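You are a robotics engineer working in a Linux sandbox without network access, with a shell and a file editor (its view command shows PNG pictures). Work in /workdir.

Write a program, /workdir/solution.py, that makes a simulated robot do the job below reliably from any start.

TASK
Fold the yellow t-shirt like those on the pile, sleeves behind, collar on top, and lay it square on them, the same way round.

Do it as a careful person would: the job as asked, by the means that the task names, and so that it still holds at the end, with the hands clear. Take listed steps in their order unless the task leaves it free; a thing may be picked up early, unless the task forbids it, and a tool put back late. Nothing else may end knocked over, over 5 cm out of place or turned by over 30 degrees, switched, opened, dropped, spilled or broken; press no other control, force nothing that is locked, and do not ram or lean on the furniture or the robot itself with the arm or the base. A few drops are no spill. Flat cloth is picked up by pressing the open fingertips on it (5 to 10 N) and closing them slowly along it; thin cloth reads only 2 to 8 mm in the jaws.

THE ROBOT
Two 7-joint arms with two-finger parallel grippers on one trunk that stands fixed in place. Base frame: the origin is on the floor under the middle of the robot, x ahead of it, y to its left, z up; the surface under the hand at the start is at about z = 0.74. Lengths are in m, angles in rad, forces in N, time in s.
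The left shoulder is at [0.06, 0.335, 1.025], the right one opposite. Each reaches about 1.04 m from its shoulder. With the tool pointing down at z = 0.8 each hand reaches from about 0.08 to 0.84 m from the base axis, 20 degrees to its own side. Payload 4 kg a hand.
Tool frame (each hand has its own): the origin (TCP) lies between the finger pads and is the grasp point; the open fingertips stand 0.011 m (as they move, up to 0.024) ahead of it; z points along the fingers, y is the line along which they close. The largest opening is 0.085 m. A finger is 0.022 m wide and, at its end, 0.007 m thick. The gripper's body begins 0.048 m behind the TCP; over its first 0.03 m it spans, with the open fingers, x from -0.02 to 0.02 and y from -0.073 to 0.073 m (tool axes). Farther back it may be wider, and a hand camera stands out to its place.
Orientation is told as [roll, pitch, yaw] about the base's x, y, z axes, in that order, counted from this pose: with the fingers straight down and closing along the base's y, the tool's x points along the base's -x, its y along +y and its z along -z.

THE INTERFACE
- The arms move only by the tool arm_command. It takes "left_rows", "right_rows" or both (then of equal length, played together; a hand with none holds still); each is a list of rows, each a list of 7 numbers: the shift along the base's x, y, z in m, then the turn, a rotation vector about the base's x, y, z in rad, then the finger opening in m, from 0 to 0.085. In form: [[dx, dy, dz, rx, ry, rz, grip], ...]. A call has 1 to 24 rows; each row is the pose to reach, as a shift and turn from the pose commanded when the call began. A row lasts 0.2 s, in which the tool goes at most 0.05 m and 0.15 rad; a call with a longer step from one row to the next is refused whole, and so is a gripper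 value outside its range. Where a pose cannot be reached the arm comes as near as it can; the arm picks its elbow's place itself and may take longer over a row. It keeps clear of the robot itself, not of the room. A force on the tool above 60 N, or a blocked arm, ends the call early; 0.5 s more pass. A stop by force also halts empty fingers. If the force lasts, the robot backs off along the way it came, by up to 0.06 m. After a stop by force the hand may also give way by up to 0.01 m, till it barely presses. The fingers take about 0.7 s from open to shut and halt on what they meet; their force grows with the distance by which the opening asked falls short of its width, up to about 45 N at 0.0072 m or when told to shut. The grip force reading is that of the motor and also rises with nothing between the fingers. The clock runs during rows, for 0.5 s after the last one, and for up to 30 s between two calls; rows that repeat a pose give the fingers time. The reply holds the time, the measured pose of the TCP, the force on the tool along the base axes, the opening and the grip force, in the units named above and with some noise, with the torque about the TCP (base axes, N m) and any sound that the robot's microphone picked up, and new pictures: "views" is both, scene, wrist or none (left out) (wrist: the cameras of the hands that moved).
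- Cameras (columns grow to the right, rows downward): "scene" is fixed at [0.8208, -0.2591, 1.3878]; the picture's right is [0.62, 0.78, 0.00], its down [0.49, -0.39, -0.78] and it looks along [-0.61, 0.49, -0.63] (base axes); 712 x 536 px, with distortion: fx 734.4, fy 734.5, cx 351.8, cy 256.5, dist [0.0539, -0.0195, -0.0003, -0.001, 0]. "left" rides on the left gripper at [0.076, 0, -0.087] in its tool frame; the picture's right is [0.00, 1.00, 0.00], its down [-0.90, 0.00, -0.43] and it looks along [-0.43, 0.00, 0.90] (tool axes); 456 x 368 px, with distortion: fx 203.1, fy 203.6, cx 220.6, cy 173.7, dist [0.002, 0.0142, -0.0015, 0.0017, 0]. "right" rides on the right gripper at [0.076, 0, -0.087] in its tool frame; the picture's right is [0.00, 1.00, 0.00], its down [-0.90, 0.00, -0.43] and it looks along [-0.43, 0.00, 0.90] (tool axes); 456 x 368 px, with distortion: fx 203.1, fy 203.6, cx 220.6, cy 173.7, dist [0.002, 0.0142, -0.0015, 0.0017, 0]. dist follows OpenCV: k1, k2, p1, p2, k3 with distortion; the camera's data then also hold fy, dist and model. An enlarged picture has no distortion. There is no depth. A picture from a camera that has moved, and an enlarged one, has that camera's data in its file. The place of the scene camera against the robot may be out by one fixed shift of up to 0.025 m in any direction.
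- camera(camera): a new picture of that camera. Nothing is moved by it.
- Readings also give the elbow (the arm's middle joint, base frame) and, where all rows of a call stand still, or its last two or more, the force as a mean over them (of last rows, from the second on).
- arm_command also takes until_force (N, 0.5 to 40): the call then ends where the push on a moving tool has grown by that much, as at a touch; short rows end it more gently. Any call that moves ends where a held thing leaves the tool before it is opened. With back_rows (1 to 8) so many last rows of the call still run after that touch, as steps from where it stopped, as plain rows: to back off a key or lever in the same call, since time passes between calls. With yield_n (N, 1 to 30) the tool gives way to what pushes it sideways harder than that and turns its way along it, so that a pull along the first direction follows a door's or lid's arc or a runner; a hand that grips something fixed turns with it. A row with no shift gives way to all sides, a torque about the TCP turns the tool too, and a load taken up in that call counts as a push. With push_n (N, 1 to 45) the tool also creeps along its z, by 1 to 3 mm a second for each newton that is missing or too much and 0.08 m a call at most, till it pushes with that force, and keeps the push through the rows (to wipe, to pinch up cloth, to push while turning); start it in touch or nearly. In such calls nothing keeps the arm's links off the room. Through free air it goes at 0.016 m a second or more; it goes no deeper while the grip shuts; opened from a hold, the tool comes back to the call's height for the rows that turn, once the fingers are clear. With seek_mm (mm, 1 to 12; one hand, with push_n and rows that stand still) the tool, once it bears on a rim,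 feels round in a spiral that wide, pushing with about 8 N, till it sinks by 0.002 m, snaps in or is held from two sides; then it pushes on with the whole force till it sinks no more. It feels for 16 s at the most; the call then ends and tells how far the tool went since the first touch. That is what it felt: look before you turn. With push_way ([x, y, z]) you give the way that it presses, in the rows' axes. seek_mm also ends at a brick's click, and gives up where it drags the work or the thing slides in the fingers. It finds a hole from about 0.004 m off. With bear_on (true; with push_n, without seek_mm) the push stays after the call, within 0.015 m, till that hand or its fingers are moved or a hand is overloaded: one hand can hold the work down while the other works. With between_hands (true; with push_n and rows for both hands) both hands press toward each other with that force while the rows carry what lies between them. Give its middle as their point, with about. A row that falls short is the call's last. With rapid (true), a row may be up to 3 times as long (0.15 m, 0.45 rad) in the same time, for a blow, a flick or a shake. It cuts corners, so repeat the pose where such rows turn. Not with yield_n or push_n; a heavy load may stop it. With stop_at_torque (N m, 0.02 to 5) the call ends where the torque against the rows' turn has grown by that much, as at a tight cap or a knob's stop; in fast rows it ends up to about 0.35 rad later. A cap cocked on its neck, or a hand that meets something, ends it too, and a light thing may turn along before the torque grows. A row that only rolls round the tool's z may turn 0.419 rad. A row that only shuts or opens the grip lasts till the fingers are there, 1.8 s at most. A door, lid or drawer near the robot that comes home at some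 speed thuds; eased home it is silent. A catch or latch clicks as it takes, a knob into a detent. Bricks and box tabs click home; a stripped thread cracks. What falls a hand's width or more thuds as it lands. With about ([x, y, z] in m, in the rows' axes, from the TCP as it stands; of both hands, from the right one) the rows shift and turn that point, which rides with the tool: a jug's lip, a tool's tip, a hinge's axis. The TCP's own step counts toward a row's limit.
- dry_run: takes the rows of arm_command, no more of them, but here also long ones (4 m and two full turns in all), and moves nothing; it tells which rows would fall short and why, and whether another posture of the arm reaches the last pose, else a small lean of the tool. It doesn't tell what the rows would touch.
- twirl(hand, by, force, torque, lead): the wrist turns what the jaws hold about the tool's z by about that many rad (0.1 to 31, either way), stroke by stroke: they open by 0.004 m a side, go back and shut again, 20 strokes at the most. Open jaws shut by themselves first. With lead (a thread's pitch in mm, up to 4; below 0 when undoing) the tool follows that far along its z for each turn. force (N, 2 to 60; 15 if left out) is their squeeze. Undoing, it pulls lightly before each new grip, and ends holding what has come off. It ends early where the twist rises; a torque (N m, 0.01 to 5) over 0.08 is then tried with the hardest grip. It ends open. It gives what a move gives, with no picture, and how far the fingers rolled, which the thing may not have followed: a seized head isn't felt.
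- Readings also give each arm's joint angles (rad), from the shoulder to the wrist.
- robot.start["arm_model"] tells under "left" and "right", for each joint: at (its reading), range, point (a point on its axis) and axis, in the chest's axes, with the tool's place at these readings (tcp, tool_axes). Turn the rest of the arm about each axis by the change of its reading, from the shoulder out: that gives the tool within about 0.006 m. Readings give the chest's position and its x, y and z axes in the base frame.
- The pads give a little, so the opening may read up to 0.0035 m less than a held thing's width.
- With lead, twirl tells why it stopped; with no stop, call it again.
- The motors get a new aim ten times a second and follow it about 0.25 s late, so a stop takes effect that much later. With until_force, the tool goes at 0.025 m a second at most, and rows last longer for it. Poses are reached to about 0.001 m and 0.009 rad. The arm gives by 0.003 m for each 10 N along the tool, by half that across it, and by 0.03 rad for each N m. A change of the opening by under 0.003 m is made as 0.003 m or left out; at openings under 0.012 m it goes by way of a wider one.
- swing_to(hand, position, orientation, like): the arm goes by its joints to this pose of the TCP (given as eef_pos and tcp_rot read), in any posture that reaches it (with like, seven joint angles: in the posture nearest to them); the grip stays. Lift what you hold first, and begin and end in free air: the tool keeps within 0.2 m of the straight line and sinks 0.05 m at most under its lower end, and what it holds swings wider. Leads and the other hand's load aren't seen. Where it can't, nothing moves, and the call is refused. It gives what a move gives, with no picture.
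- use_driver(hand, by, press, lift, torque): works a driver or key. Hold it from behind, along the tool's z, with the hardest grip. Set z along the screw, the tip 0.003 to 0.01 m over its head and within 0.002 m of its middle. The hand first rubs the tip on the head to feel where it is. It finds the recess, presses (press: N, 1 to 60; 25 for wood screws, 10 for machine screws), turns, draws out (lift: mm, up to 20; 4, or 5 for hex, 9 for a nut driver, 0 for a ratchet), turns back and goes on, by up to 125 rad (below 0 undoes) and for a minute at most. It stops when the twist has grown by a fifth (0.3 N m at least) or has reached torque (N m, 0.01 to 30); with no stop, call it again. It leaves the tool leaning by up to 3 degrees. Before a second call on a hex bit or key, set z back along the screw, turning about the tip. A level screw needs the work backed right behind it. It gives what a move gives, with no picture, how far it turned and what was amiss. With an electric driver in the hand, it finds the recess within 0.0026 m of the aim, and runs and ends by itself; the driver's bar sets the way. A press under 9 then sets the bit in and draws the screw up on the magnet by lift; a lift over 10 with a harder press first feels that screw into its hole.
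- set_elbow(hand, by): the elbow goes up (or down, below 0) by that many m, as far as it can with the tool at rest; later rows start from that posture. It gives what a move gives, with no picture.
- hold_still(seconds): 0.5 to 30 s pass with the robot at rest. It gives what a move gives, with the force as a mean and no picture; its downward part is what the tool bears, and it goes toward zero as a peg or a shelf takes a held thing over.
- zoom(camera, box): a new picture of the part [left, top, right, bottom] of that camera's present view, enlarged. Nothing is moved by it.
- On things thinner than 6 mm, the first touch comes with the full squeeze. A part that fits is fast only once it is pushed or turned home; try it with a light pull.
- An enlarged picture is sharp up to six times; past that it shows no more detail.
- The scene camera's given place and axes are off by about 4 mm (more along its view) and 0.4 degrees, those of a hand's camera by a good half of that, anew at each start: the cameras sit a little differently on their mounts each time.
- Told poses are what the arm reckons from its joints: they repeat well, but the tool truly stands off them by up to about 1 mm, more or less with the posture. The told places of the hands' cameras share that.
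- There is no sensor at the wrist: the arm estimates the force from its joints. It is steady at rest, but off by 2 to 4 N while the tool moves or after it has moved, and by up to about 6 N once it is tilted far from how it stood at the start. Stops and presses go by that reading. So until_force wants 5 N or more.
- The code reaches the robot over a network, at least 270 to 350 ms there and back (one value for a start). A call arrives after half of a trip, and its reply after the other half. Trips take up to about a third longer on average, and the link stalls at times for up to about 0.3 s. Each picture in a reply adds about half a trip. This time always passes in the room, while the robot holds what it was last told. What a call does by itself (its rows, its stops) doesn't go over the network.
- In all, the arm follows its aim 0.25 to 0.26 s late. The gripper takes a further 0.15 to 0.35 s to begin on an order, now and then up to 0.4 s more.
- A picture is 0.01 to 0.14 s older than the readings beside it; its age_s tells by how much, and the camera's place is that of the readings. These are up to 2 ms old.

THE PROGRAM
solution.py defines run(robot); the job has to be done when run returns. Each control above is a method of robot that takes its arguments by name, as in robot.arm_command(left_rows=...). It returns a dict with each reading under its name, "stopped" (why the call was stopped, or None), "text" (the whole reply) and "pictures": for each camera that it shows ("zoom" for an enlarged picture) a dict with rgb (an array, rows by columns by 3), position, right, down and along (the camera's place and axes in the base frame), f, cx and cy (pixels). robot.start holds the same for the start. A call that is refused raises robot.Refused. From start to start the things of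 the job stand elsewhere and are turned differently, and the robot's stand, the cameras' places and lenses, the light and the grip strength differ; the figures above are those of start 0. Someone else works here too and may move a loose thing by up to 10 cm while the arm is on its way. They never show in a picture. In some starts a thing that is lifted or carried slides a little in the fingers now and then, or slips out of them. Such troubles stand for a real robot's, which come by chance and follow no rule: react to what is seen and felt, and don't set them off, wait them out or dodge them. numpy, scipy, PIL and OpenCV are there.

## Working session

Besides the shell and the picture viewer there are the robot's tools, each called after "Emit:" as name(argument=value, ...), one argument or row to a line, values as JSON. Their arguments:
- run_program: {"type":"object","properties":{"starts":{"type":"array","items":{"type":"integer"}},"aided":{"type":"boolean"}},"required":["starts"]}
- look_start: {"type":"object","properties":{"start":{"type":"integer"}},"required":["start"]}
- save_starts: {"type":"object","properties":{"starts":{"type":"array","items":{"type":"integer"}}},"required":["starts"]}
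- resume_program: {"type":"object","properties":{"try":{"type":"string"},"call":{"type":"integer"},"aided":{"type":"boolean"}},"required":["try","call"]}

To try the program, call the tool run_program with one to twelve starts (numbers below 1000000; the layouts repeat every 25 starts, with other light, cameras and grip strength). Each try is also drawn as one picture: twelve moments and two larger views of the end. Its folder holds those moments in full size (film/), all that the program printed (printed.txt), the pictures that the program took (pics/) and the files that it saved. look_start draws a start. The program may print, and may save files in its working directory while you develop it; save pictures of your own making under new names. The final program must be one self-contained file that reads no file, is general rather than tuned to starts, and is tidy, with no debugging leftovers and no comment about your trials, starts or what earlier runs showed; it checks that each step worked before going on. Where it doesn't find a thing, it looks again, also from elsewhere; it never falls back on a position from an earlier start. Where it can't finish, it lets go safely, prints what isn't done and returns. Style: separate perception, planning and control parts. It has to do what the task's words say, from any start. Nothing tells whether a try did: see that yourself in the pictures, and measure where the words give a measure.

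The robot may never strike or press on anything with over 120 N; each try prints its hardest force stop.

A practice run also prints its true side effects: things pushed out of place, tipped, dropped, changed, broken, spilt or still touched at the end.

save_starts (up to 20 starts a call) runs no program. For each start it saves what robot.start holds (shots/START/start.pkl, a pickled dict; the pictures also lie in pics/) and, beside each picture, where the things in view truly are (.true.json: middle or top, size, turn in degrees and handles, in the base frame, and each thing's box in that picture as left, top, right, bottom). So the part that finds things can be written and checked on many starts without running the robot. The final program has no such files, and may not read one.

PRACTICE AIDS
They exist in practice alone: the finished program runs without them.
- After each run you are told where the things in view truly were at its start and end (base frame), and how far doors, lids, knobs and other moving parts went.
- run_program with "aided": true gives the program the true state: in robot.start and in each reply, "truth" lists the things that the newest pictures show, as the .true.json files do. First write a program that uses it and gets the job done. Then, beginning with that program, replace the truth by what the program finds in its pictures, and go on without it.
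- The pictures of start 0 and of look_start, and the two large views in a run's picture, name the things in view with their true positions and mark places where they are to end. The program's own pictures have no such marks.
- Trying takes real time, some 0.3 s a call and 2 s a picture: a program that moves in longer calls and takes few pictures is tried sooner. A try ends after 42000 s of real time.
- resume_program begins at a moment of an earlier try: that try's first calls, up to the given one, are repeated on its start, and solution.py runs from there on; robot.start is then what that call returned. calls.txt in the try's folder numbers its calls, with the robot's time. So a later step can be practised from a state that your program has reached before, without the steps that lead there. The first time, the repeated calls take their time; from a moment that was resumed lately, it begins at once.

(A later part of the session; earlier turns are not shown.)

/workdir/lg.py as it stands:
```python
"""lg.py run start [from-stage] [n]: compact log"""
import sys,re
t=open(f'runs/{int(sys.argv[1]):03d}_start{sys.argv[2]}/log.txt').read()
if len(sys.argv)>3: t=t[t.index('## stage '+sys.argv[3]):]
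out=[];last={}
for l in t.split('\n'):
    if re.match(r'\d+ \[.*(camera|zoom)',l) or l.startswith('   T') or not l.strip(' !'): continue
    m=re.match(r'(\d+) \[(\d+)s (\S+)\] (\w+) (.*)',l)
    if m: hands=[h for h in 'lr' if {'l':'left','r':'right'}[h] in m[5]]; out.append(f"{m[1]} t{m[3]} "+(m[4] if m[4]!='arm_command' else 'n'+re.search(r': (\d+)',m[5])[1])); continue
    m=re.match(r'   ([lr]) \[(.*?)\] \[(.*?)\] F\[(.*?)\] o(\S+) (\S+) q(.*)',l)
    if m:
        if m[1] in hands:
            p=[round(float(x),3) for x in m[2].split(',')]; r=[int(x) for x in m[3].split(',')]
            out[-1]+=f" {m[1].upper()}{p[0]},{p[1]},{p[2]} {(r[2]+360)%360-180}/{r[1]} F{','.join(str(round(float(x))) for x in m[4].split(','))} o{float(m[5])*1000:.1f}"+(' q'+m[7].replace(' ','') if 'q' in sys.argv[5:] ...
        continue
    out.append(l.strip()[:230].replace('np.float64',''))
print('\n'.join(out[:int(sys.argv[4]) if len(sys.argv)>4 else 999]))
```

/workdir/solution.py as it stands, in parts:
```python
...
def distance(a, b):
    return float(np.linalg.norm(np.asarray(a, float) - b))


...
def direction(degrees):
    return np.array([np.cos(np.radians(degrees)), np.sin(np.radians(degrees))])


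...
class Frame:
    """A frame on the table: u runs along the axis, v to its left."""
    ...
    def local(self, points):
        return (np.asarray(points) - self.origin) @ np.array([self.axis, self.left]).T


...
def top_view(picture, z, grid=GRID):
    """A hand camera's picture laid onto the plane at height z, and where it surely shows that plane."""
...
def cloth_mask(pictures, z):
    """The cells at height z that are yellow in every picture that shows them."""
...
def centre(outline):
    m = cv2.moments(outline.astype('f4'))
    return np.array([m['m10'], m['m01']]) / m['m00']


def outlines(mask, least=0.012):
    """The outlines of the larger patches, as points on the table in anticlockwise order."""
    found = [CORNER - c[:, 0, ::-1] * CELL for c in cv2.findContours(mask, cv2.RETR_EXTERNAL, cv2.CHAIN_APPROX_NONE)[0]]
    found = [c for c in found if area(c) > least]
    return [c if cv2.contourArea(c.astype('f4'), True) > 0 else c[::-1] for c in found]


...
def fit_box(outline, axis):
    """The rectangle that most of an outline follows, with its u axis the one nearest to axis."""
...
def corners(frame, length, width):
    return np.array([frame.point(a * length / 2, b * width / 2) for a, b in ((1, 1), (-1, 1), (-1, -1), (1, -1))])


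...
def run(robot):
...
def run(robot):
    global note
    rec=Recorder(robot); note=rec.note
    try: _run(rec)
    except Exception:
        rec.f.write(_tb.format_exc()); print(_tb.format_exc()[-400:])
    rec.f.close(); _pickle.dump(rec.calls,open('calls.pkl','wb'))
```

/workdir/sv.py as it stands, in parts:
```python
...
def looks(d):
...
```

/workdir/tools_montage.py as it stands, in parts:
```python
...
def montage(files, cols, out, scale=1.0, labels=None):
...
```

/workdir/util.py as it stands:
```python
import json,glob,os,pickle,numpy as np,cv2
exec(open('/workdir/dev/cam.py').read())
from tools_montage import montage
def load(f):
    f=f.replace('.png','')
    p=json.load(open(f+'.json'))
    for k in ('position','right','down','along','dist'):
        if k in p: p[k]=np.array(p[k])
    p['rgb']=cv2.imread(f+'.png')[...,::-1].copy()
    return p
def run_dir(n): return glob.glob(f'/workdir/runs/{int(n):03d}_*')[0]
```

```bash
cd /workdir && for s in 216 206 224; do echo "--- $s"; python lg.py 15 $s low 30 q | grep -v "stage" | cut -c1-200; done; python - <<'E'
import pickle,glob,numpy as np
for d in sorted(glob.glob('runs/015_*')):
    C=pickle.load(open(d+'/calls.pkl','rb'))
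    out=[]
    for c in C:
        t=[x for x in (c[2].get('truth') or []) if x['name'].startswith('folded')]
        if len(t)==2:
            t.sort(key=lambda x:x['centre'][2])
            s=f"{t[0]['centre'][:2]}{t[0]['yaw']+90:.0f} d{(1000*(np.array(t[1]['centre'][:2])-t[0]['centre'][:2])).round().astype(int).tolist()}{t[1]['yaw']-t[0]['yaw']:.0f}"
            if not out or out[-1]!=s: out.append(s)
    print(d[14:],round(C[-1][3]/60),'min',' | '.join(out))
E
```

```text
--- 216
118 t266.9 n6 R0.37,-0.475,0.904 5/43 F-3,1,0 o85.3 q[-1.2,0.4,-0.1,2.4,-1.2,0.8,2.4]
## push [0.465, -0.316] [0.03, -0.211]
120 t270.7 n11 R0.475,-0.271,0.928 78/-6 F1,0,-1 o85.3 q[0.2,0.4,-0.0,1.7,0.1,1.0,1.1]
121 t276.3 n24 R0.492,-0.464,0.763 -62/14 F-1,2,4 o86.5 q[0.4,0.9,0.8,1.8,-0.5,0.7,-0.5]
122 t279.2 n10 R0.504,-0.475,0.907 -102/21 F0,-1,-2 o85.3 q[0.6,0.8,1.2,1.7,-0.5,1.0,-1.1]
123 t282.3 n11 R0.426,-0.613,1.139 -17/24 F-3,0,-1 o85.3 q[0.0,0.1,0.9,1.6,-0.3,1.1,0.7]
## push [0.34, -0.421] [0.139, -0.191]
126 t287.8 n8 R0.325,-0.371,0.931 -74/45 F-2,0,-3 o85.3 q[0.8,0.3,0.1,2.4,0.8,1.0,-2.6]
127 t295.5 n24 R0.467,-0.569,0.764 -74/21 F-1,0,-2 o85.3 q[-0.2,0.7,0.2,2.0,0.7,0.2,-1.6]
128 t297.1 n4 R0.463,-0.559,0.911 -74/21 F0,-2,-2 o85.3 q[-0.3,0.4,-0.0,1.9,0.5,0.7,-1.3]
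129 t299.6 n7 R0.462,-0.676,1.139 -19/24 F-3,1,-1 o85.3 q[-1.5,0.4,-1.1,1.3,0.3,1.2,0.2]
## push [0.406, -0.727] [0.138, 0.03]
132 t302.8 n6 R0.357,-0.73,0.929 3/21 F-1,0,0 o85.3 q[-1.8,0.7,-1.1,1.7,0.4,0.9,0.7]
133 t307.5 n19 R0.488,-0.699,0.911 3/21 F-2,0,-1 o85.3 q[-1.4,0.8,-0.9,1.6,0.5,0.8,0.5]
134 t309.5 n6 R0.576,-0.648,1.138 -15/24 F-1,0,0 o85.3 q[-1.1,0.5,-0.9,1.1,0.4,1.3,0.1]
--- 206
106 t243.6 n6 R0.502,-0.472,0.899 14/60 F-5,0,2 o85.3 q[-0.7,0.6,0.2,2.4,-2.0,1.1,3.0]
## push [0.593, -0.328] [0.031, -0.224]
108 t248.2 n13 R0.592,-0.282,0.928 90/-6 F0,0,0 o85.3 q[0.5,0.7,0.6,1.4,-0.3,1.2,1.7]
109 t253.9 n24 R0.619,-0.487,0.763 -49/14 F1,3,6 o85.9 q[0.4,1.2,1.1,1.4,-0.9,1.0,-0.2]
110 t257.0 n11 R0.624,-0.497,0.908 -90/21 F-2,-2,1 o85.3 q[0.5,1.1,1.4,1.3,-0.8,1.3,-0.8]
111 t259.9 n10 R0.554,-0.636,1.137 -14/24 F-2,1,-1 o85.3 q[-0.0,0.5,1.1,1.2,-0.7,1.3,0.8]
## push [0.404, -0.515] [0.14, -0.085]
114 t263.5 n7 R0.372,-0.479,0.93 -50/15 F-2,0,1 o85.3 q[0.9,0.4,1.6,2.2,-0.6,0.7,0.2]
115 t269.2 n20 R0.509,-0.559,0.91 -49/21 F0,1,1 o85.3 q[0.4,0.6,1.1,1.9,-0.8,0.7,0.3]
116 t271.2 n6 R0.553,-0.636,1.139 -15/24 F-1,0,-1 o85.3 q[-0.0,0.5,1.0,1.2,-0.7,1.3,0.7]
--- 224
105 t230.3 n6 R0.444,-0.51,0.901 4/53 F0,3,-1 o84.7 q[-0.8,0.5,0.3,2.4,-1.7,1.0,2.8]
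## push [0.515, -0.377] [0.008, -0.025]
107 t234.7 n13 R0.517,-0.331,0.928 87/-6 F0,1,0 o84.7 q[0.5,0.5,0.6,1.7,-0.2,1.0,1.7]
108 t240.5 n24 R0.523,-0.38,0.761 -53/14 F0,2,4 o85.1 q[0.8,1.1,1.2,1.8,-0.9,0.9,-0.2]
109 t246.1 n24 R0.525,-0.351,0.876 48/-7 F-1,2,0 o84.7 q[0.6,0.7,0.9,1.7,-0.4,1.0,1.2]
110 t248.0 n5 R0.525,-0.35,0.908 87/-6 F1,0,1 o84.7 q[0.5,0.6,0.7,1.7,-0.3,1.0,1.8]
111 t251.5 n13 R0.47,-0.495,1.138 -10/24 F1,2,0 o84.7 q[0.7,-0.0,1.1,1.7,-0.1,1.1,0.3]
## push [0.424, -0.562] [0.024, 0.009]
114 t255.1 n6 R0.374,-0.568,0.93 7/21 F0,2,2 o84.7 q[-0.3,0.3,0.7,2.1,-0.7,0.8,1.6]
115 t258.6 n13 R0.393,-0.56,0.91 7/21 F0,2,0 o84.7 q[-0.3,0.3,0.7,2.1,-0.8,0.7,1.7]
116 t261.0 n6 R0.474,-0.495,1.14 -9/24 F1,2,1 o84.7 q[0.2,0.0,0.7,1.6,-0.1,1.1,0.3]
## push [0.428, -0.562] [0.02, 0.008]
119 t264.9 n6 R0.38,-0.567,0.93 7/21 F3,3,1 o84.7 q[-0.6,0.2,0.3,2.1,-0.6,0.7,1.5]
120 t268.6 n13 R0.393,-0.56,0.91 7/21 F-2,-1,0 o84.7 q[-0.6,0.3,0.2,2.1,-0.7,0.6,1.5]
121 t271.6 n6 R0.474,-0.497,1.138 -9/24 F-1,3,1 o84.7 q[-0.2,0.0,0.3,1.6,-0.2,1.1,0.4]
200 83 min [0.514, -0.395]21 d[-8, -10]2
203 108 min [0.502, -0.833]-11 d[-9, 5]2 | [0.468, -0.562]-6 d[-6, 12]0 | [0.439, -0.552]-5 d[-5, 10]0
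205 109 min [0.688, -0.141]-8 d[-9, 2]3 | [0.692, -0.156]-4 d[-8, -3]2 | [0.694, -0.161]-3 d[-8, -4]3 | [0.695, -0.163]-2 d[-8, -5]3 | [0.696, -0.165]-1 d[-9, -7]3
206 104 min [0.647, -0.65]0 d[-10, -6]3 | [0.624, -0.445]2 d[-12, 2]1 | [0.54, -0.565]-44 d[-77, -17]-4 | [0.643, -0.631]-39 d[-24, -49]-4
208 92 min [0.398, -0.528]5 d[-12, -11]3
210 93 min [0.417, -0.588]30 d[-5, -9]3 | [0.417, -0.588]30 d[-3, -8]3 | [0.419, -0.586]30 d[0, -7]4
213 71 min [0.523, -0.74]28 d[-6, -9]2 | [0.46, -0.622]31 d[-9, -1]2 | [0.515, -0.733]27 d[-10, -5]1
216 110 min [0.669, -0.669]-32 d[-10, -4]3 | [0.482, -0.474]-24 d[-14, -1]2 | [0.49, -0.461]-22 d[-12, 6]3 | [0.447, -0.531]-31 d[-79, -16]-25 | [0.428, -0.539]-54 d[-81, 24]-27 | [0.52, -0.723]-72 d[-42, -10]-12 | [0.651, -0.7]-76 d[-11, -3]-8
219 108 min [0.557, -0.684]27 d[-6, -8]3 | [0.514, -0.587]31 d[-9, -1]2 | [0.574, -0.649]44 d[-7, -4]2 | [0.564, -0.703]49 d[-6, -4]2 | [0.568, -0.691]48 d[-4, 2]2
221 13 min [0.396, -0.579]-3 d[-9, -3]3 | [0.396, -0.579]-3 d[-9, -5]4 | [0.396, -0.579]-2 d[-9, -5]3 | [0.394, -0.576]-1 d[-9, -7]5 | [0.392, -0.574]-1 d[-9, -7]5 | [0.392, -0.574]-1 d[-7, -9]6 | [0.392, -0.574]0 d[-7, -9]5 | [0.396, -0.573]1 d[-8, -11]6 | [0.395, -0.57]1 d[-10, -10]6 | [0.395, -0.57]2 d[-9, -14]8 | [0.395, -0.57]2 d[-9, -15]8 | [0.394, -0.571]2 d[-10, -15]8 | [0.391, -0.568]2 d[-10, -14]9
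223 95 min [0.593, -0.525]26 d[-7, -9]2
224 108 min [0.57, -0.505]0 d[-9, -6]2 | [0.569, -0.493]1 d[-11, -1]1 | [0.564, -0.507]7 d[-15, -17]5 | [0.565, -0.507]6 d[-11, -16]5 | [0.566, -0.507]6 d[-11, -16]4
```

```bash
cd /workdir && for s in 200 224 223 208 203 210 213 206; do echo "--- $s"; python lg.py 15 $s strip 14 | sed -n '4,12p' | grep -v "stage\|^[0-9]* t[0-9.]* n1[0-9] .*,1.2" | cut -c1-170; done; python - <<'E'
import pickle,glob,numpy as np
for d in sorted(glob.glob('runs/015_*')):
    C=pickle.load(open(d+'/calls.pkl','rb'))
    out={}
    for c in C:
        t=[x for x in (c[2].get('truth') or []) if x['name']=='yellow t-shirt']
        if t and c[0]=='camera' and c[4] in('spread','strip','folded','laid'): out[c[4]]=round((t[0]['top_z']-(0.781 if c[4]=='laid' else .74))*1000)
    print(d[14:],out)
E
```

```text
--- 200
## grips [0.394, 0.115, 0.763, 87.429, 0.0, 0.0, 0.04] [0.364, -0.039, 0.763, -85.753, 0.0, -0.0, 0.04]
67 t133.8 n12 L0.394,0.115,0.864 87/0 F0,0,0 o40.0 R0.364,-0.038,0.864 -86/0 F-1,-1,-1 o40.5
70 t136.3 n4 L0.395,0.115,0.766 87/0 F0,2,7 o40.5 R0.365,-0.04,0.766 -85/0 F-1,-2,6 o40.8
## press {'left': 7.5, 'right': 7.1}
71 t138.1 n1 L0.397,0.114,0.768 88/0 F1,0,10 o2.7 R0.367,-0.038,0.768 -86/0 F2,-1,10 o2.7
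72 t142.6 n14 L0.78,0.097,0.78 87/-3 F-1,0,1 o2.4 R0.773,-0.058,0.78 -85/-4 F-2,-1,1 o2.7
73 t146.1 n10 L0.827,0.095,0.887 86/-6 F-2,0,0 o35.6 R0.82,-0.061,0.887 -84/-7 F0,-1,-4 o34.8
--- 224
## grips [0.455, 0.089, 0.764, 68.969, 0.0, 0.0, 0.035] [0.439, -0.077, 0.764, -71.031, 0.0, -0.0, 0.035]
68 t150.5 n10 L0.455,0.089,0.863 69/0 F1,-3,0 o35.2 R0.439,-0.078,0.865 -71/0 F0,2,-2 o34.8
71 t153.3 n4 L0.456,0.089,0.766 69/0 F0,-2,6 o35.2 R0.439,-0.076,0.765 -71/0 F0,0,4 o34.8
## press {'left': 6.9, 'right': 5.4}
72 t154.9 n1 L0.457,0.088,0.768 69/0 F2,-2,8 o2.0 R0.441,-0.075,0.766 -71/0 F1,1,5 o1.5
73 t158.6 n14 L0.857,0.083,0.781 69/1 F0,-1,-1 o2.0 R0.854,-0.085,0.782 -72/1 F-1,2,1 o1.5
74 t161.6 n10 L0.903,0.083,0.885 70/2 F0,-1,-2 o35.2 R0.901,-0.087,0.887 -72/1 F1,2,-1 o34.8
--- 223
## grips [0.363, 0.068, 0.764, 88.569, 0.0, 0.0, 0.028] [0.367, -0.082, 0.764, -88.869, 0.0, -0.0, 0.028]
70 t141.5 n4 L0.363,0.067,0.766 89/0 F-1,0,7 o28.1 R0.367,-0.082,0.766 -89/0 F-2,1,6 o28.1
## press {'left': 4.8, 'right': 5.8}
71 t147.3 n1 L0.365,0.067,0.767 89/0 F0,1,8 o1.5 R0.369,-0.081,0.767 -89/0 F1,1,6 o2.4
72 t151.6 n14 L0.791,0.076,0.782 88/-5 F-1,0,2 o1.5 R0.795,-0.073,0.783 -88/-5 F-2,1,1 o2.4
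73 t154.5 n10 L0.837,0.078,0.89 86/-8 F0,-1,2 o34.8 R0.841,-0.074,0.891 -87/-8 F0,2,0 o35.2
--- 208
## grips [0.382, 0.09, 0.763, 89.232, 0.0, 0.0, 0.04] [0.398, -0.072, 0.763, -90.768, -0.0, -0.0, 0.04]
68 t149.0 n12 L0.382,0.089,0.863 89/0 F-1,1,0 o40.5 R0.398,-0.073,0.863 -91/0 F0,1,0 o40.1
71 t151.5 n4 L0.383,0.09,0.765 90/0 F-2,1,6 o40.5 R0.398,-0.072,0.766 -91/0 F-2,0,7 o40.5
## press {'left': 5.7, 'right': 6.9}
72 t154.7 n1 L0.383,0.089,0.767 90/0 F-1,1,9 o3.1 R0.4,-0.071,0.767 -91/0 F0,1,9 o3.7
73 t159.2 n14 L0.772,0.084,0.781 89/-4 F-1,1,1 o3.1 R0.769,-0.077,0.782 -91/-4 F0,0,1 o3.7
74 t162.2 n10 L0.819,0.085,0.889 88/-7 F0,0,1 o35.4 R0.816,-0.079,0.89 -89/-8 F0,2,1 o35.7
--- 203
## grips [0.388, -0.064, 0.763, 79.433, 0.0, 0.0, 0.04] [0.364, -0.227, 0.763, -94.606, -0.0, -0.0, 0.04]
68 t160.8 n12 L0.388,-0.064,0.863 79/0 F2,0,1 o39.7 R0.364,-0.228,0.863 -94/0 F0,0,0 o40.0
71 t163.5 n4 L0.39,-0.065,0.766 80/0 F1,0,7 o40.0 R0.365,-0.227,0.766 -95/0 F0,0,7 o40.8
## press {'left': 5.2, 'right': 7.2}
72 t169.3 n1 L0.39,-0.066,0.767 79/0 F2,-2,7 o3.5 R0.367,-0.226,0.768 -95/0 F2,1,13 o2.9
73 t173.1 n14 L0.782,-0.094,0.78 78/-9 F-2,-1,2 o3.2 R0.773,-0.259,0.781 -95/-1 F-2,1,0 o2.4
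74 t176.7 n10 L0.828,-0.096,0.885 75/-13 F-2,1,1 o35.2 R0.819,-0.264,0.889 -94/-3 F1,1,0 o35.2
--- 210
## grips [0.373, 0.044, 0.764, 87.108, 0.0, 0.0, 0.028] [0.355, -0.106, 0.764, -90.872, -0.0, -0.0, 0.028]
68 t144.5 n12 L0.373,0.044,0.865 87/0 F1,1,0 o28.1 R0.356,-0.106,0.864 -91/-1 F0,-1,-2 o27.5
71 t147.0 n4 L0.373,0.044,0.766 87/0 F0,2,3 o28.1 R0.355,-0.105,0.766 -91/0 F0,-2,2 o28.1
## press {'left': 2.9, 'right': 3.2}
72 t148.6 n1 L0.374,0.043,0.766 87/0 F2,2,3 o2.0 R0.356,-0.105,0.766 -91/0 F2,-2,4 o0.0
73 t153.2 n15 L0.799,0.038,0.783 86/-6 F1,1,0 o2.0 R0.798,-0.111,0.782 -90/-4 F0,0,0 o0.0
74 t156.8 n10 L0.846,0.038,0.89 85/-9 F1,2,-1 o35.1 R0.844,-0.112,0.891 -89/-7 F0,-1,-1 o34.8
--- 213
## grips [0.369, 0.041, 0.764, 72.118, 0.0, 0.0, 0.035] [0.371, -0.123, 0.764, -67.882, 0.0, -0.0, 0.035]
68 t141.0 n10 L0.369,0.042,0.863 73/0 F2,-1,0 o34.8 R0.371,-0.123,0.863 -68/0 F0,1,1 o35.6
71 t143.7 n4 L0.37,0.041,0.767 72/0 F-1,1,5 o34.8 R0.372,-0.123,0.766 -68/0 F-1,-1,6 o35.6
## press {'left': 5.2, 'right': 5.2}
72 t145.6 n1 L0.372,0.04,0.767 72/0 F0,-1,4 o0.0 R0.374,-0.122,0.767 -68/0 F1,0,7 o2.3
73 t150.1 n14 L0.785,0.057,0.782 72/-1 F0,0,0 o0.0 R0.792,-0.107,0.782 -68/1 F0,0,0 o2.3
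74 t153.1 n10 L0.832,0.059,0.889 72/-1 F-1,0,-1 o34.8 R0.838,-0.106,0.888 -68/2 F0,2,0 o35.1
--- 206
## grips [0.447, 0.082, 0.764, 89.185, 0.0, 0.0, 0.028] [0.437, -0.068, 0.764, -90.815, -0.0, -0.0, 0.028]
69 t157.4 n12 L0.447,0.082,0.864 89/0 F0,1,0 o27.6 R0.437,-0.069,0.864 -91/0 F0,0,2 o27.6
72 t160.2 n4 L0.446,0.082,0.766 89/0 F0,2,5 o27.6 R0.438,-0.068,0.767 -91/0 F0,2,7 o27.9
## press {'left': 4.5, 'right': 5.2}
73 t161.9 n1 L0.449,0.081,0.767 89/0 F2,0,5 o1.9 R0.438,-0.068,0.766 -91/0 F1,1,4 o0.0
75 t170.2 n10 L0.912,0.076,0.885 85/-11 F1,4,1 o34.7 R0.911,-0.076,0.887 -86/-12 F-2,2,1 o34.7
200 {'spread': 34, 'strip': 44, 'folded': 47, 'laid': 45}
203 {'spread': 27, 'strip': 35, 'folded': 51, 'laid': 51}
205 {'spread': 32, 'strip': 42, 'folded': 56, 'laid': 42}
206 {'spread': 33, 'strip': 39, 'folded': 56, 'laid': 66}
208 {'spread': 35, 'strip': 47, 'folded': 61, 'laid': 63}
210 {'spread': 31, 'strip': 43, 'folded': 59, 'laid': 58}
213 {'spread': 36, 'strip': 48, 'folded': 67, 'laid': 19}
216 {'spread': 34, 'strip': 39, 'folded': 59, 'laid': 55}
219 {'spread': 31, 'strip': 36, 'folded': 56, 'laid': 89}
221 {}
223 {'spread': 41, 'strip': 42, 'folded': 52, 'laid': 47}
224 {'spread': 32, 'strip': 45, 'folded': 49, 'laid': 42}
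```

```bash
cd /workdir && python sv.py 15 'folded,laid' 200 224 223 203 --px 460 --cols 4 --half 0.16
```

```text
(no output)
```

View /workdir/tmp/a.png

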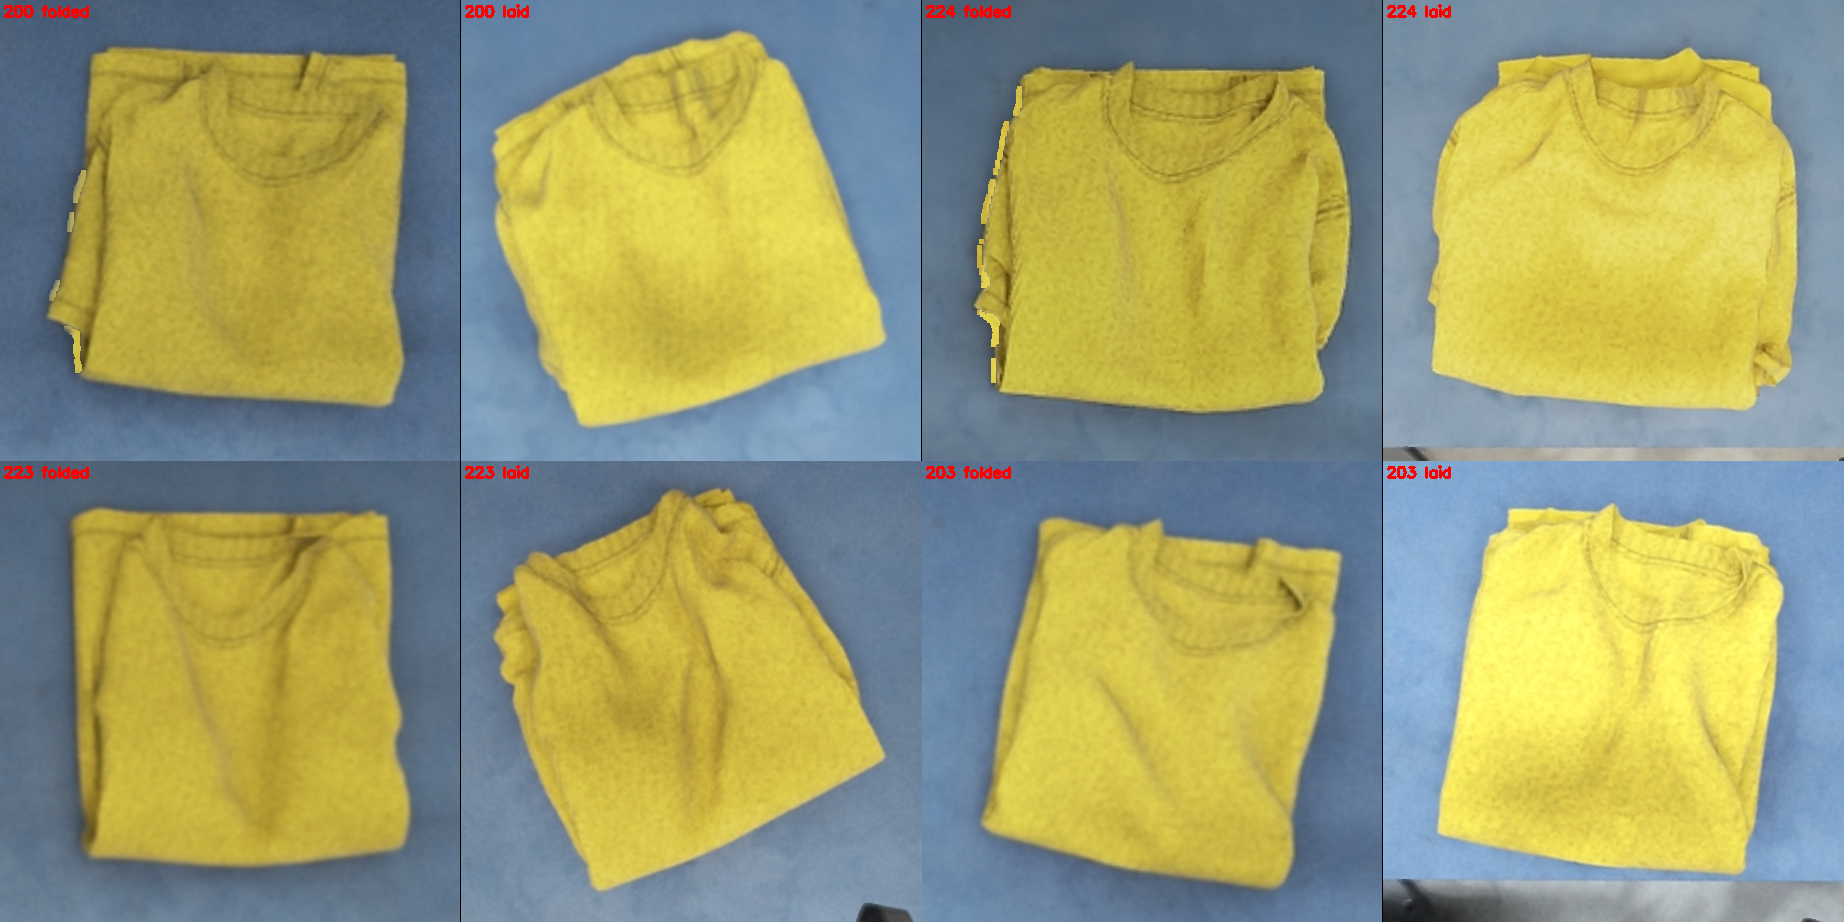

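```bash
cd /workdir && cat > sl.py <<'E'
import sys
from sv import *
ims=[];lab=[]
for s in sys.argv[2:]:
    d=f'runs/{int(sys.argv[1]):03d}_start{s}'
    L=looks(d); k=[i for i,l in enumerate(L) if l[0]=='spread'][0]
    for j,h in ((1,'right'),(2,'left')):
        f=[f for f in L[k+j][1] if h in f][0]
        im=cv2.imread(f)[70:250,110:330]
        ims.append(cv2.resize(im,None,fx=2,fy=2,interpolation=cv2.INTER_CUBIC)); lab.append(f"{s} {'L' if j==1 else 'R'} sleeve")
montage(ims,4,'tmp/a.png',1.0,lab)
E
python sl.py 15 200 224 203 206 216 219
```

```text
(no output)
```

View /workdir/tmp/a.png

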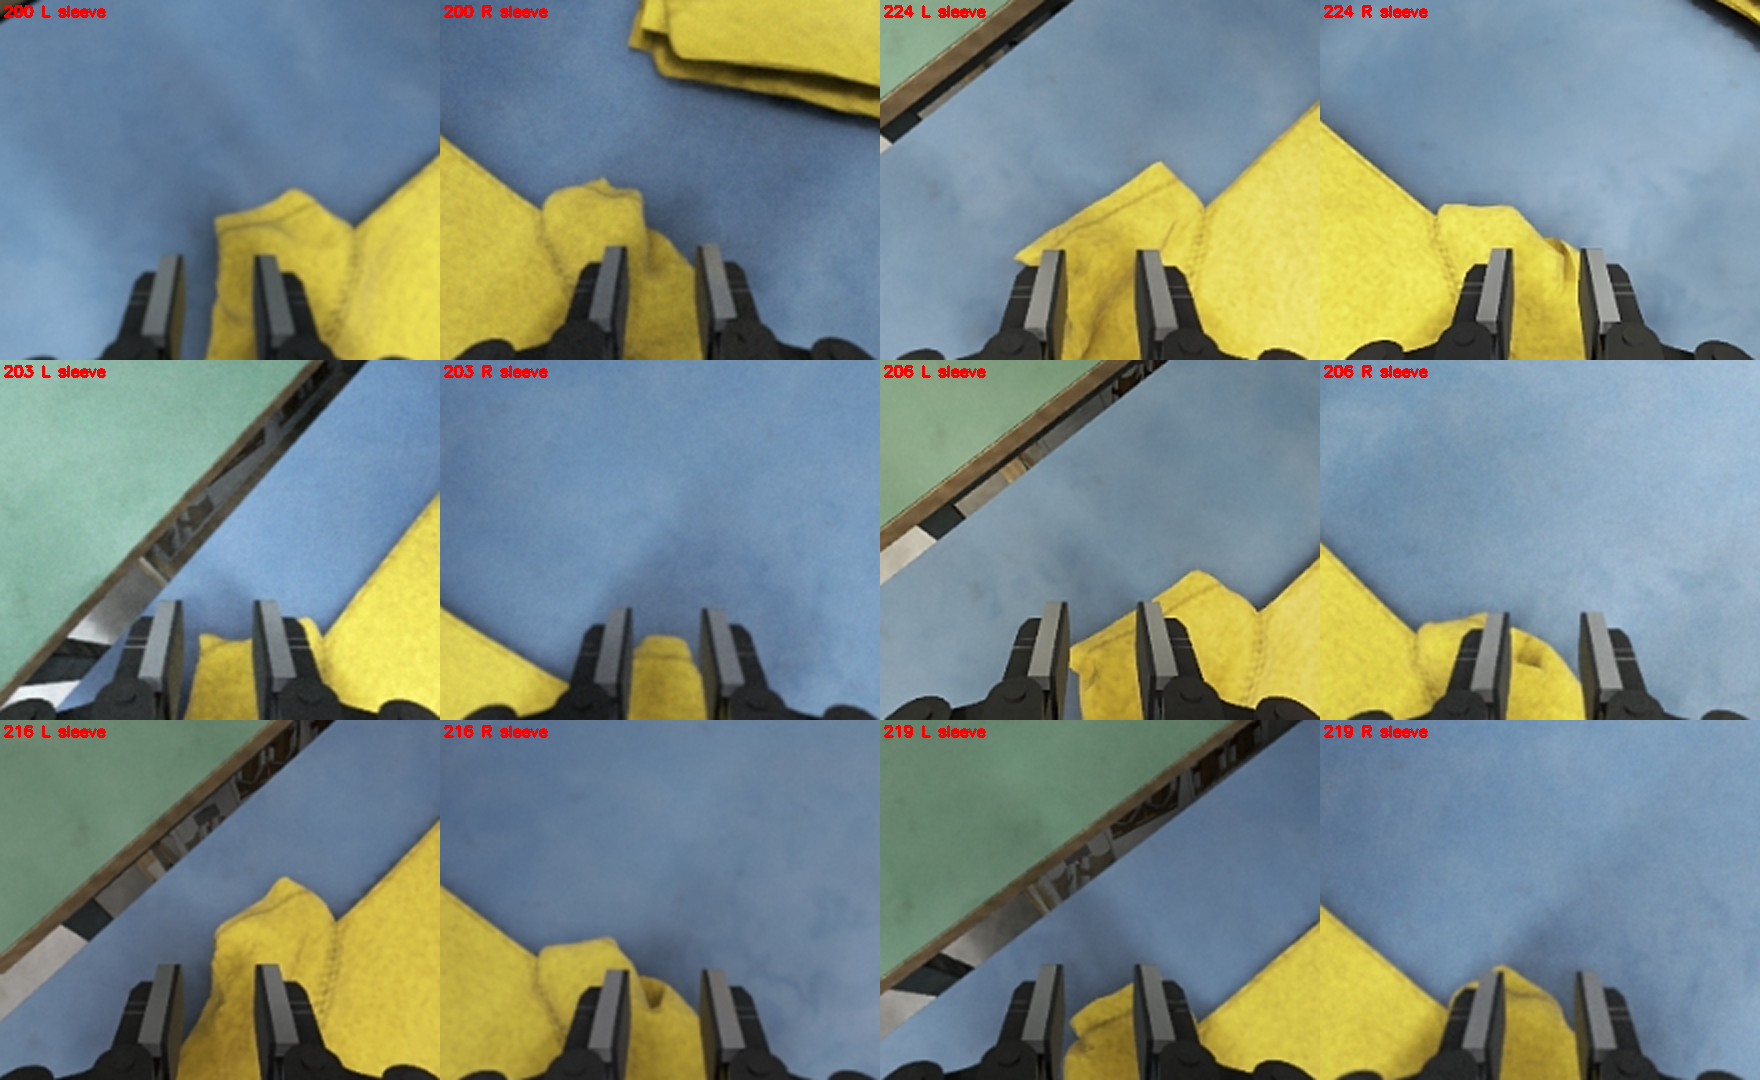

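```bash
cd /workdir && python sv.py 15 'heap,opened,spread' 200 224 203 206 216 219 --px 330 --cols 6; grep -h "   T " runs/015_start200/log.txt | uniq | head -3; grep -h "## grips" runs/015_start200/log.txt | head -1
```

```text
   T [[0.49, 0.157, 0.742], [0.569, 0.148, 0.742], [0.546, 0.025, 0.741], [0.532, 0.213, 0.743]] n[0.633, 0.044, 0.742] open0.18 top0.871
   T [[0.604, 0.199, 0.742], [0.599, -0.119, 0.743], [0.304, -0.201, 0.757], [0.345, 0.215, 0.769]] n[0.454, 0.023, 0.746] open0.6 top0.782
   T [[0.832, 0.175, 0.742], [0.83, -0.138, 0.745], [0.5, -0.155, 0.741], [0.505, 0.199, 0.741]] n[0.361, 0.011, 0.742] open0.9 top0.774
## grips [0.526, 0.222, 0.764, 85.912, -0.856, -11.969, 0.045] [0.549, 0.027, 0.764, -93.798, 0.795, 11.974, 0.045]
```

View /workdir/tmp/a.png

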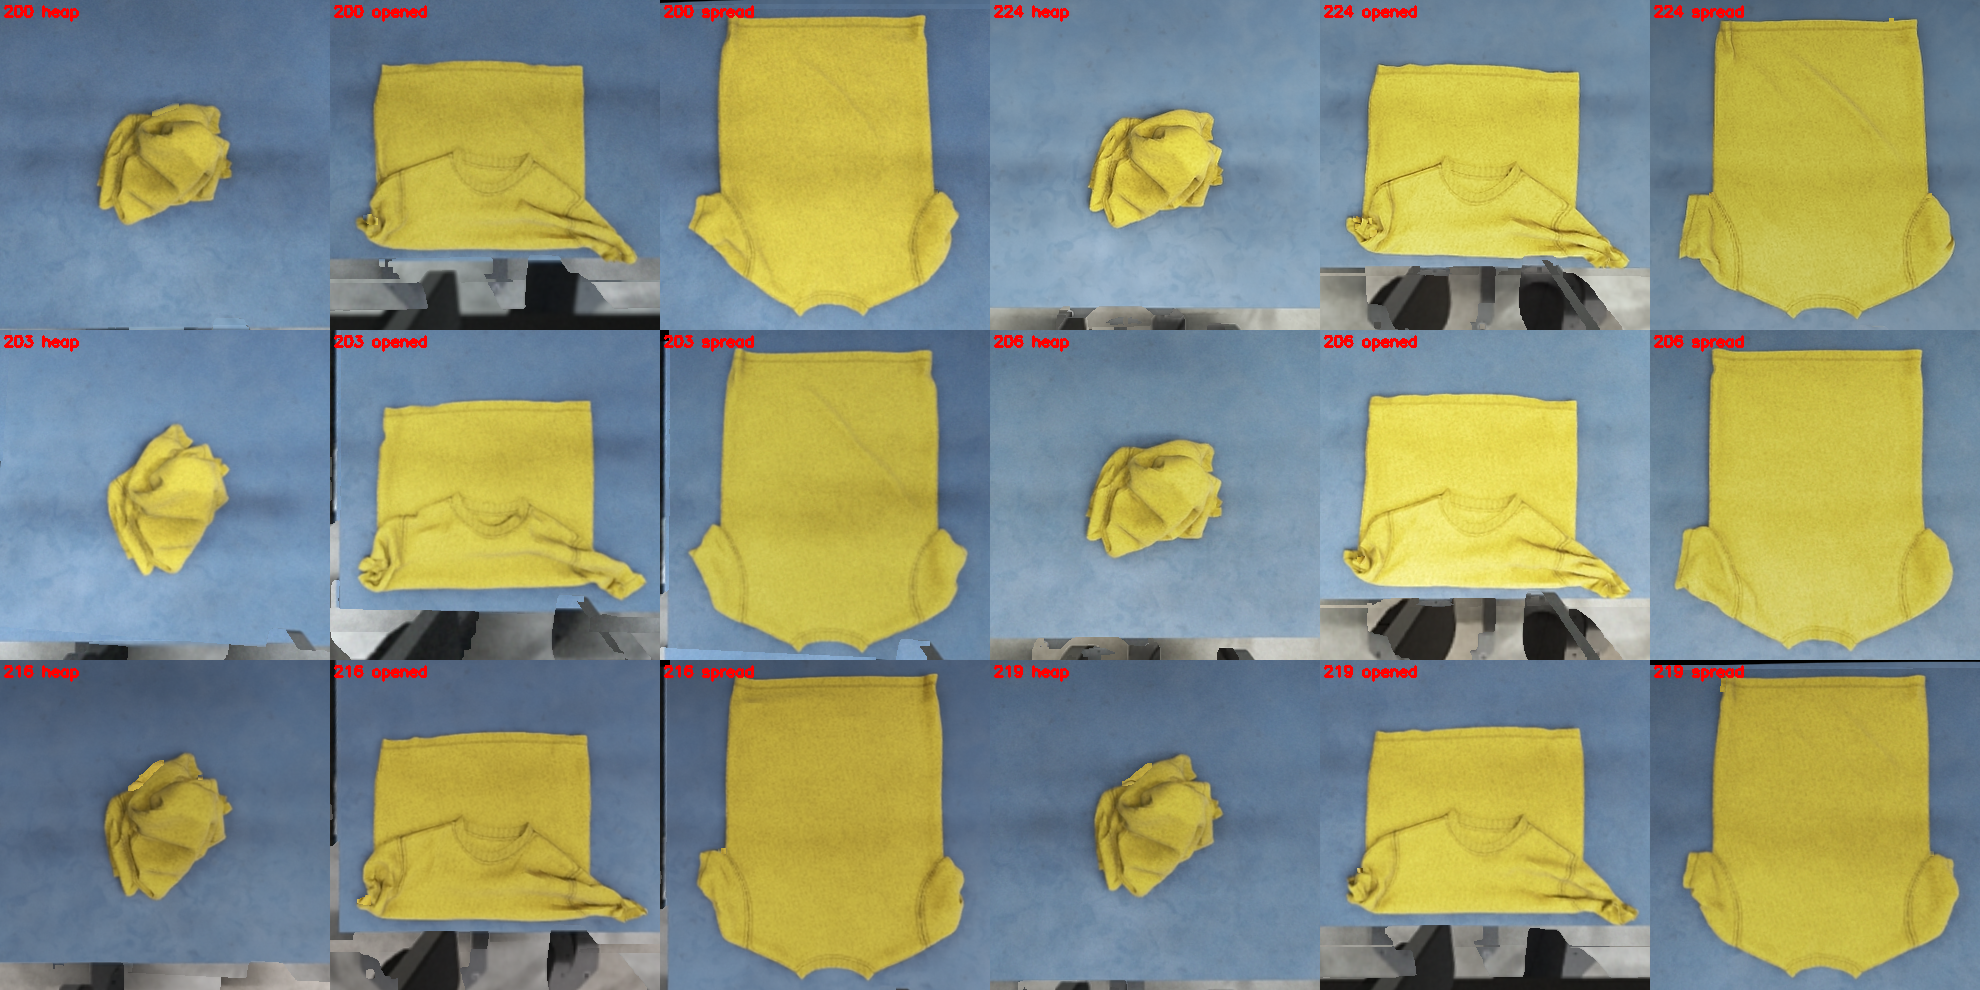

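```bash
cd /workdir && for s in 200 224 223 203 206 208 216 219; do echo "--- $s"; python - <<E
import subprocess,re
t=subprocess.run('python lg.py 15 $s pile 60',shell=True,capture_output=True,text=True).stdout
t=t[t.index('## spots'):t.index('## stage laid')].split('\n')
t=[l for l in t if not l.startswith(('## stage','## grips'))]
print('\n'.join(l[:150] for l in [t[0]]+t[3:-2] if '$s' in ('200','216','208') or l.startswith(('##','!')) or ' n1 ' in l))
E
done; cat > pv.py <<'E'
import sys
from sv import *
import solution as S
ims=[];lab=[]
for s in sys.argv[2:]:
    d=f'runs/{int(sys.argv[1]):03d}_start{s}'
    f=[l for l in looks(d) if l[0]=='pile'][0][1]
    C=pickle.load(open(d+'/calls.pkl','rb')); T=[x for c in C if c[4]=='pile' and c[0]=='camera' for x in c[2]['truth'] if x['name'].startswith('folded')]
    raw,zoom=load(f[0]),load(f[1])
    o=min(S.outlines(S.cloth_mask([raw],0.777)),key=lambda o:S.distance(S.centre(o),T[0]['centre'][:2]))
    b=S.fit_box(o,S.direction(T[0]['yaw']+90)); F=b.frame
    g=np.moveaxis(np.indices((420,420)),0,-1); grid=F.origin+((210-g[...,:1])*F.axis+(210-g[...,1:])*F.left)*0.0007
    im=S.top_view(zoom,0.777,grid)[0].astype('u1')[...,::-1].copy()
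    for t,c in zip(T,((0,0,255),(255,255,255))):
        P=F.local(S.corners(S.Frame(t['centre'][:2],S.direction(t['yaw']+90)),.244,.215))
        cv2.polylines(im,[(210-P[:,::-1]/0.0007).astype('i4')],True,c,1)
    P=F.local(S.corners(F,b.length,b.width)); cv2.polylines(im,[(210-P[:,::-1]/0.0007).astype('i4')],True,(0,255,0),1)
    print(s,round(b.length,3),round(b.width,3),[(F.local(t['centre'][:2]).round(3).tolist(),round(t['yaw']+90-F.heading)) for t in T])
    ims.append(im); lab.append(s)
montage(ims,4,'tmp/a.png',1.0,lab)
E
python pv.py 15 200 224 223 203 206 208 216 219
```

```text
--- 200
## spots [0.098, 0.089] [0.104, -0.095] -0.117
## press {'left': 7.2, 'right': 3.7}
87 t164.4 n1 L0.81,0.12,0.765 -73/48 F-4,-2,9 o60.8 R0.805,-0.072,0.765 47/33 F-3,-2,7 o60.8
## press {'left': 9.6, 'right': 7.0}
88 t168.3 n1 L0.81,0.118,0.769 -74/49 F-5,-2,11 o4.3 R0.806,-0.068,0.769 47/34 F0,1,9 o4.9
89 t170.7 n8 L0.634,0.134,1.05 -73/47 F-2,-2,-2 o4.1 R0.626,-0.065,1.054 46/32 F1,2,-2 o4.9
## tension 1.641
91 t175.6 n17 L0.353,-0.357,1.053 -49/48 F-4,-1,0 o4.1 R0.426,-0.538,1.056 71/33 F1,0,-1 o4.3
92 t179.5 n12 L0.55,-0.281,0.814 -49/48 F-1,-2,0 o4.1 R0.622,-0.462,0.819 71/33 F2,0,-1 o4.3
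93 t180.7 n2 L0.552,-0.285,0.811 -49/48 F-4,1,5 o4.1 R0.624,-0.456,0.813 71/33 F0,-2,4 o4.3
94 t184.9 n13 L0.556,-0.292,0.92 -49/48 F-4,0,-1 o74.8 R0.627,-0.448,0.92 71/33 F0,-1,0 o74.8
--- 224
## spots [0.074, 0.088] [0.091, -0.088] -0.113
## press {'left': 5.0, 'right': 3.8}
93 t193.5 n1 L0.892,0.09,0.769 -52/48 F0,2,5 o45.1 R0.907,-0.097,0.768 44/42 F-2,2,6 o46.0
## press {'left': 7.5, 'right': 6.1}
94 t199.4 n1 L0.892,0.088,0.77 -52/49 F-3,-2,7 o4.0 R0.907,-0.094,0.77 44/43 F-4,4,7 o2.4
## tension 2.484
--- 223
## spots [0.09, 0.094] [0.081, -0.091] -0.115
## press {'left': 3.7, 'right': 6.5}
93 t184.6 n1 L0.825,0.101,0.764 -70/48 F-2,-1,8 o59.7 R0.818,-0.091,0.767 50/34 F-2,0,8 o60.9
## press {'left': 5.4, 'right': 9.1}
94 t190.4 n1 L0.825,0.099,0.767 -70/49 F-2,-2,10 o4.1 R0.819,-0.088,0.77 50/34 F-3,5,11 o6.8
## tension 3.502
--- 203
## spots [0.086, 0.081] [0.097, -0.084] -0.112
## press {'left': 6.9, 'right': 4.3}
99 t224.5 n1 L0.829,-0.096,0.768 -64/49 F-5,1,8 o50.9 R0.81,-0.268,0.768 39/33 F-2,1,8 o49.6
## press {'left': 7.6, 'right': 7.3}
100 t230.4 n1 L0.827,-0.1,0.77 -64/49 F-6,-1,10 o6.4 R0.811,-0.265,0.771 39/34 F-4,5,10 o6.1
## tension 2.557
--- 206
## spots [0.089, 0.085] [0.097, -0.088] -0.116
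## press {'left': 4.7, 'right': 3.5}
94 t206.7 n1 L0.904,0.087,0.767 -51/49 F0,4,8 o45.6 R0.898,-0.096,0.766 43/39 F-4,1,5 o45.3
## press {'left': 7.1, 'right': 4.9}
95 t212.6 n1 L0.903,0.084,0.768 -51/49 F-3,0,10 o5.9 R0.899,-0.095,0.767 43/39 F-5,0,6 o3.7
## tension -1.26
--- 208
## spots [0.07, 0.084] [0.07, -0.078] -0.117
## press {'left': 5.3, 'right': 7.2}
94 t199.6 n1 L0.815,0.088,0.768 -70/48 F-3,-1,5 o3.7 R0.812,-0.079,0.772 49/33 F-3,3,7 o3.7
95 t202.9 n8 L0.645,0.098,1.025 -70/47 F-1,1,-2 o3.7 R0.637,-0.079,1.027 48/33 F-1,1,0 o3.1
## tension -0.026
97 t209.6 n20 L0.257,-0.46,1.022 -62/48 F-1,0,-4 o3.7 R0.273,-0.632,1.025 56/33 F0,1,0 o3.1
98 t213.1 n10 L0.434,-0.443,0.814 -62/48 F-1,1,-1 o3.7 R0.45,-0.615,0.818 56/33 F0,2,2 o3.1
99 t214.3 n2 L0.437,-0.446,0.81 -62/48 F-2,1,0 o3.7 R0.455,-0.609,0.812 56/33 F0,0,2 o3.1
100 t218.6 n13 L0.44,-0.449,0.924 -62/48 F0,1,-2 o60.5 R0.457,-0.605,0.925 56/33 F-1,1,0 o59.8
--- 216
## spots [0.085, 0.081] [0.084, -0.085] -0.107
## press {'left': 8.7, 'right': 4.2}
106 t233.1 n1 L0.92,-0.004,0.771 -40/52 F-2,-2,7 o45.6 R0.909,-0.178,0.769 42/40 F-3,1,6 o45.3
## press {'left': 9.3, 'right': 6.2}
107 t239.0 n1 L0.92,-0.007,0.772 -40/52 F-1,-4,7 o5.3 R0.908,-0.176,0.77 42/40 F-3,2,8 o1.9
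108 t241.6 n8 L0.743,0.012,1.023 -39/50 F1,-2,-3 o4.3 R0.732,-0.166,1.031 42/39 F-2,1,0 o1.9
## tension 1.503
110 t246.1 n15 L0.39,-0.331,1.026 -55/51 F0,-1,-4 o4.3 R0.335,-0.495,1.029 27/39 F-2,2,-1 o1.9
111 t249.7 n10 L0.563,-0.395,0.816 -55/51 F0,-1,0 o4.3 R0.508,-0.557,0.816 27/39 F-2,2,0 o1.9
112 t251.7 n2 L0.566,-0.397,0.813 -55/51 F-1,0,4 o4.3 R0.513,-0.553,0.811 27/39 F-3,0,1 o1.9
113 t255.7 n13 L0.567,-0.4,0.919 -55/51 F0,-2,-2 o60.1 R0.515,-0.553,0.926 27/39 F-3,1,0 o60.1
--- 219
## spots [0.102, 0.093] [0.075, -0.091] -0.118
## press {'left': 4.1, 'right': 4.2}
100 t209.6 n1 L0.841,0.112,0.767 -68/48 F-3,-1,6 o60.8 R0.822,-0.08,0.765 52/33 F0,-2,6 o60.8
## press {'left': 6.4, 'right': 5.8}
101 t215.5 n1 L0.84,0.108,0.77 -68/49 F-4,-4,10 o4.0 R0.822,-0.077,0.769 52/34 F-2,2,11 o3.2
## tension 1.004
200 0.224 0.204 [([0.003, -0.003], 2), ([0.014, 0.004], 0)]
224 0.225 0.203 [([-0.0, -0.001], 1), ([0.009, 0.005], -1)]
223 0.223 0.203 [([-0.002, -0.004], 1), ([0.009, 0.001], -1)]
203 0.227 0.205 [([-0.003, -0.001], 2), ([0.006, -0.004], 0)]
206 0.222 0.204 [([-0.002, 0.002], 3), ([0.008, 0.008], 0)]
208 0.221 0.2 [([-0.0, 0.001], 2), ([0.013, 0.01], -1)]
216 0.227 0.205 [([0.0, -0.003], 2), ([0.007, 0.006], -1)]
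219 0.225 0.205 [([-0.002, -0.001], 3), ([0.007, 0.003], 0)]
```

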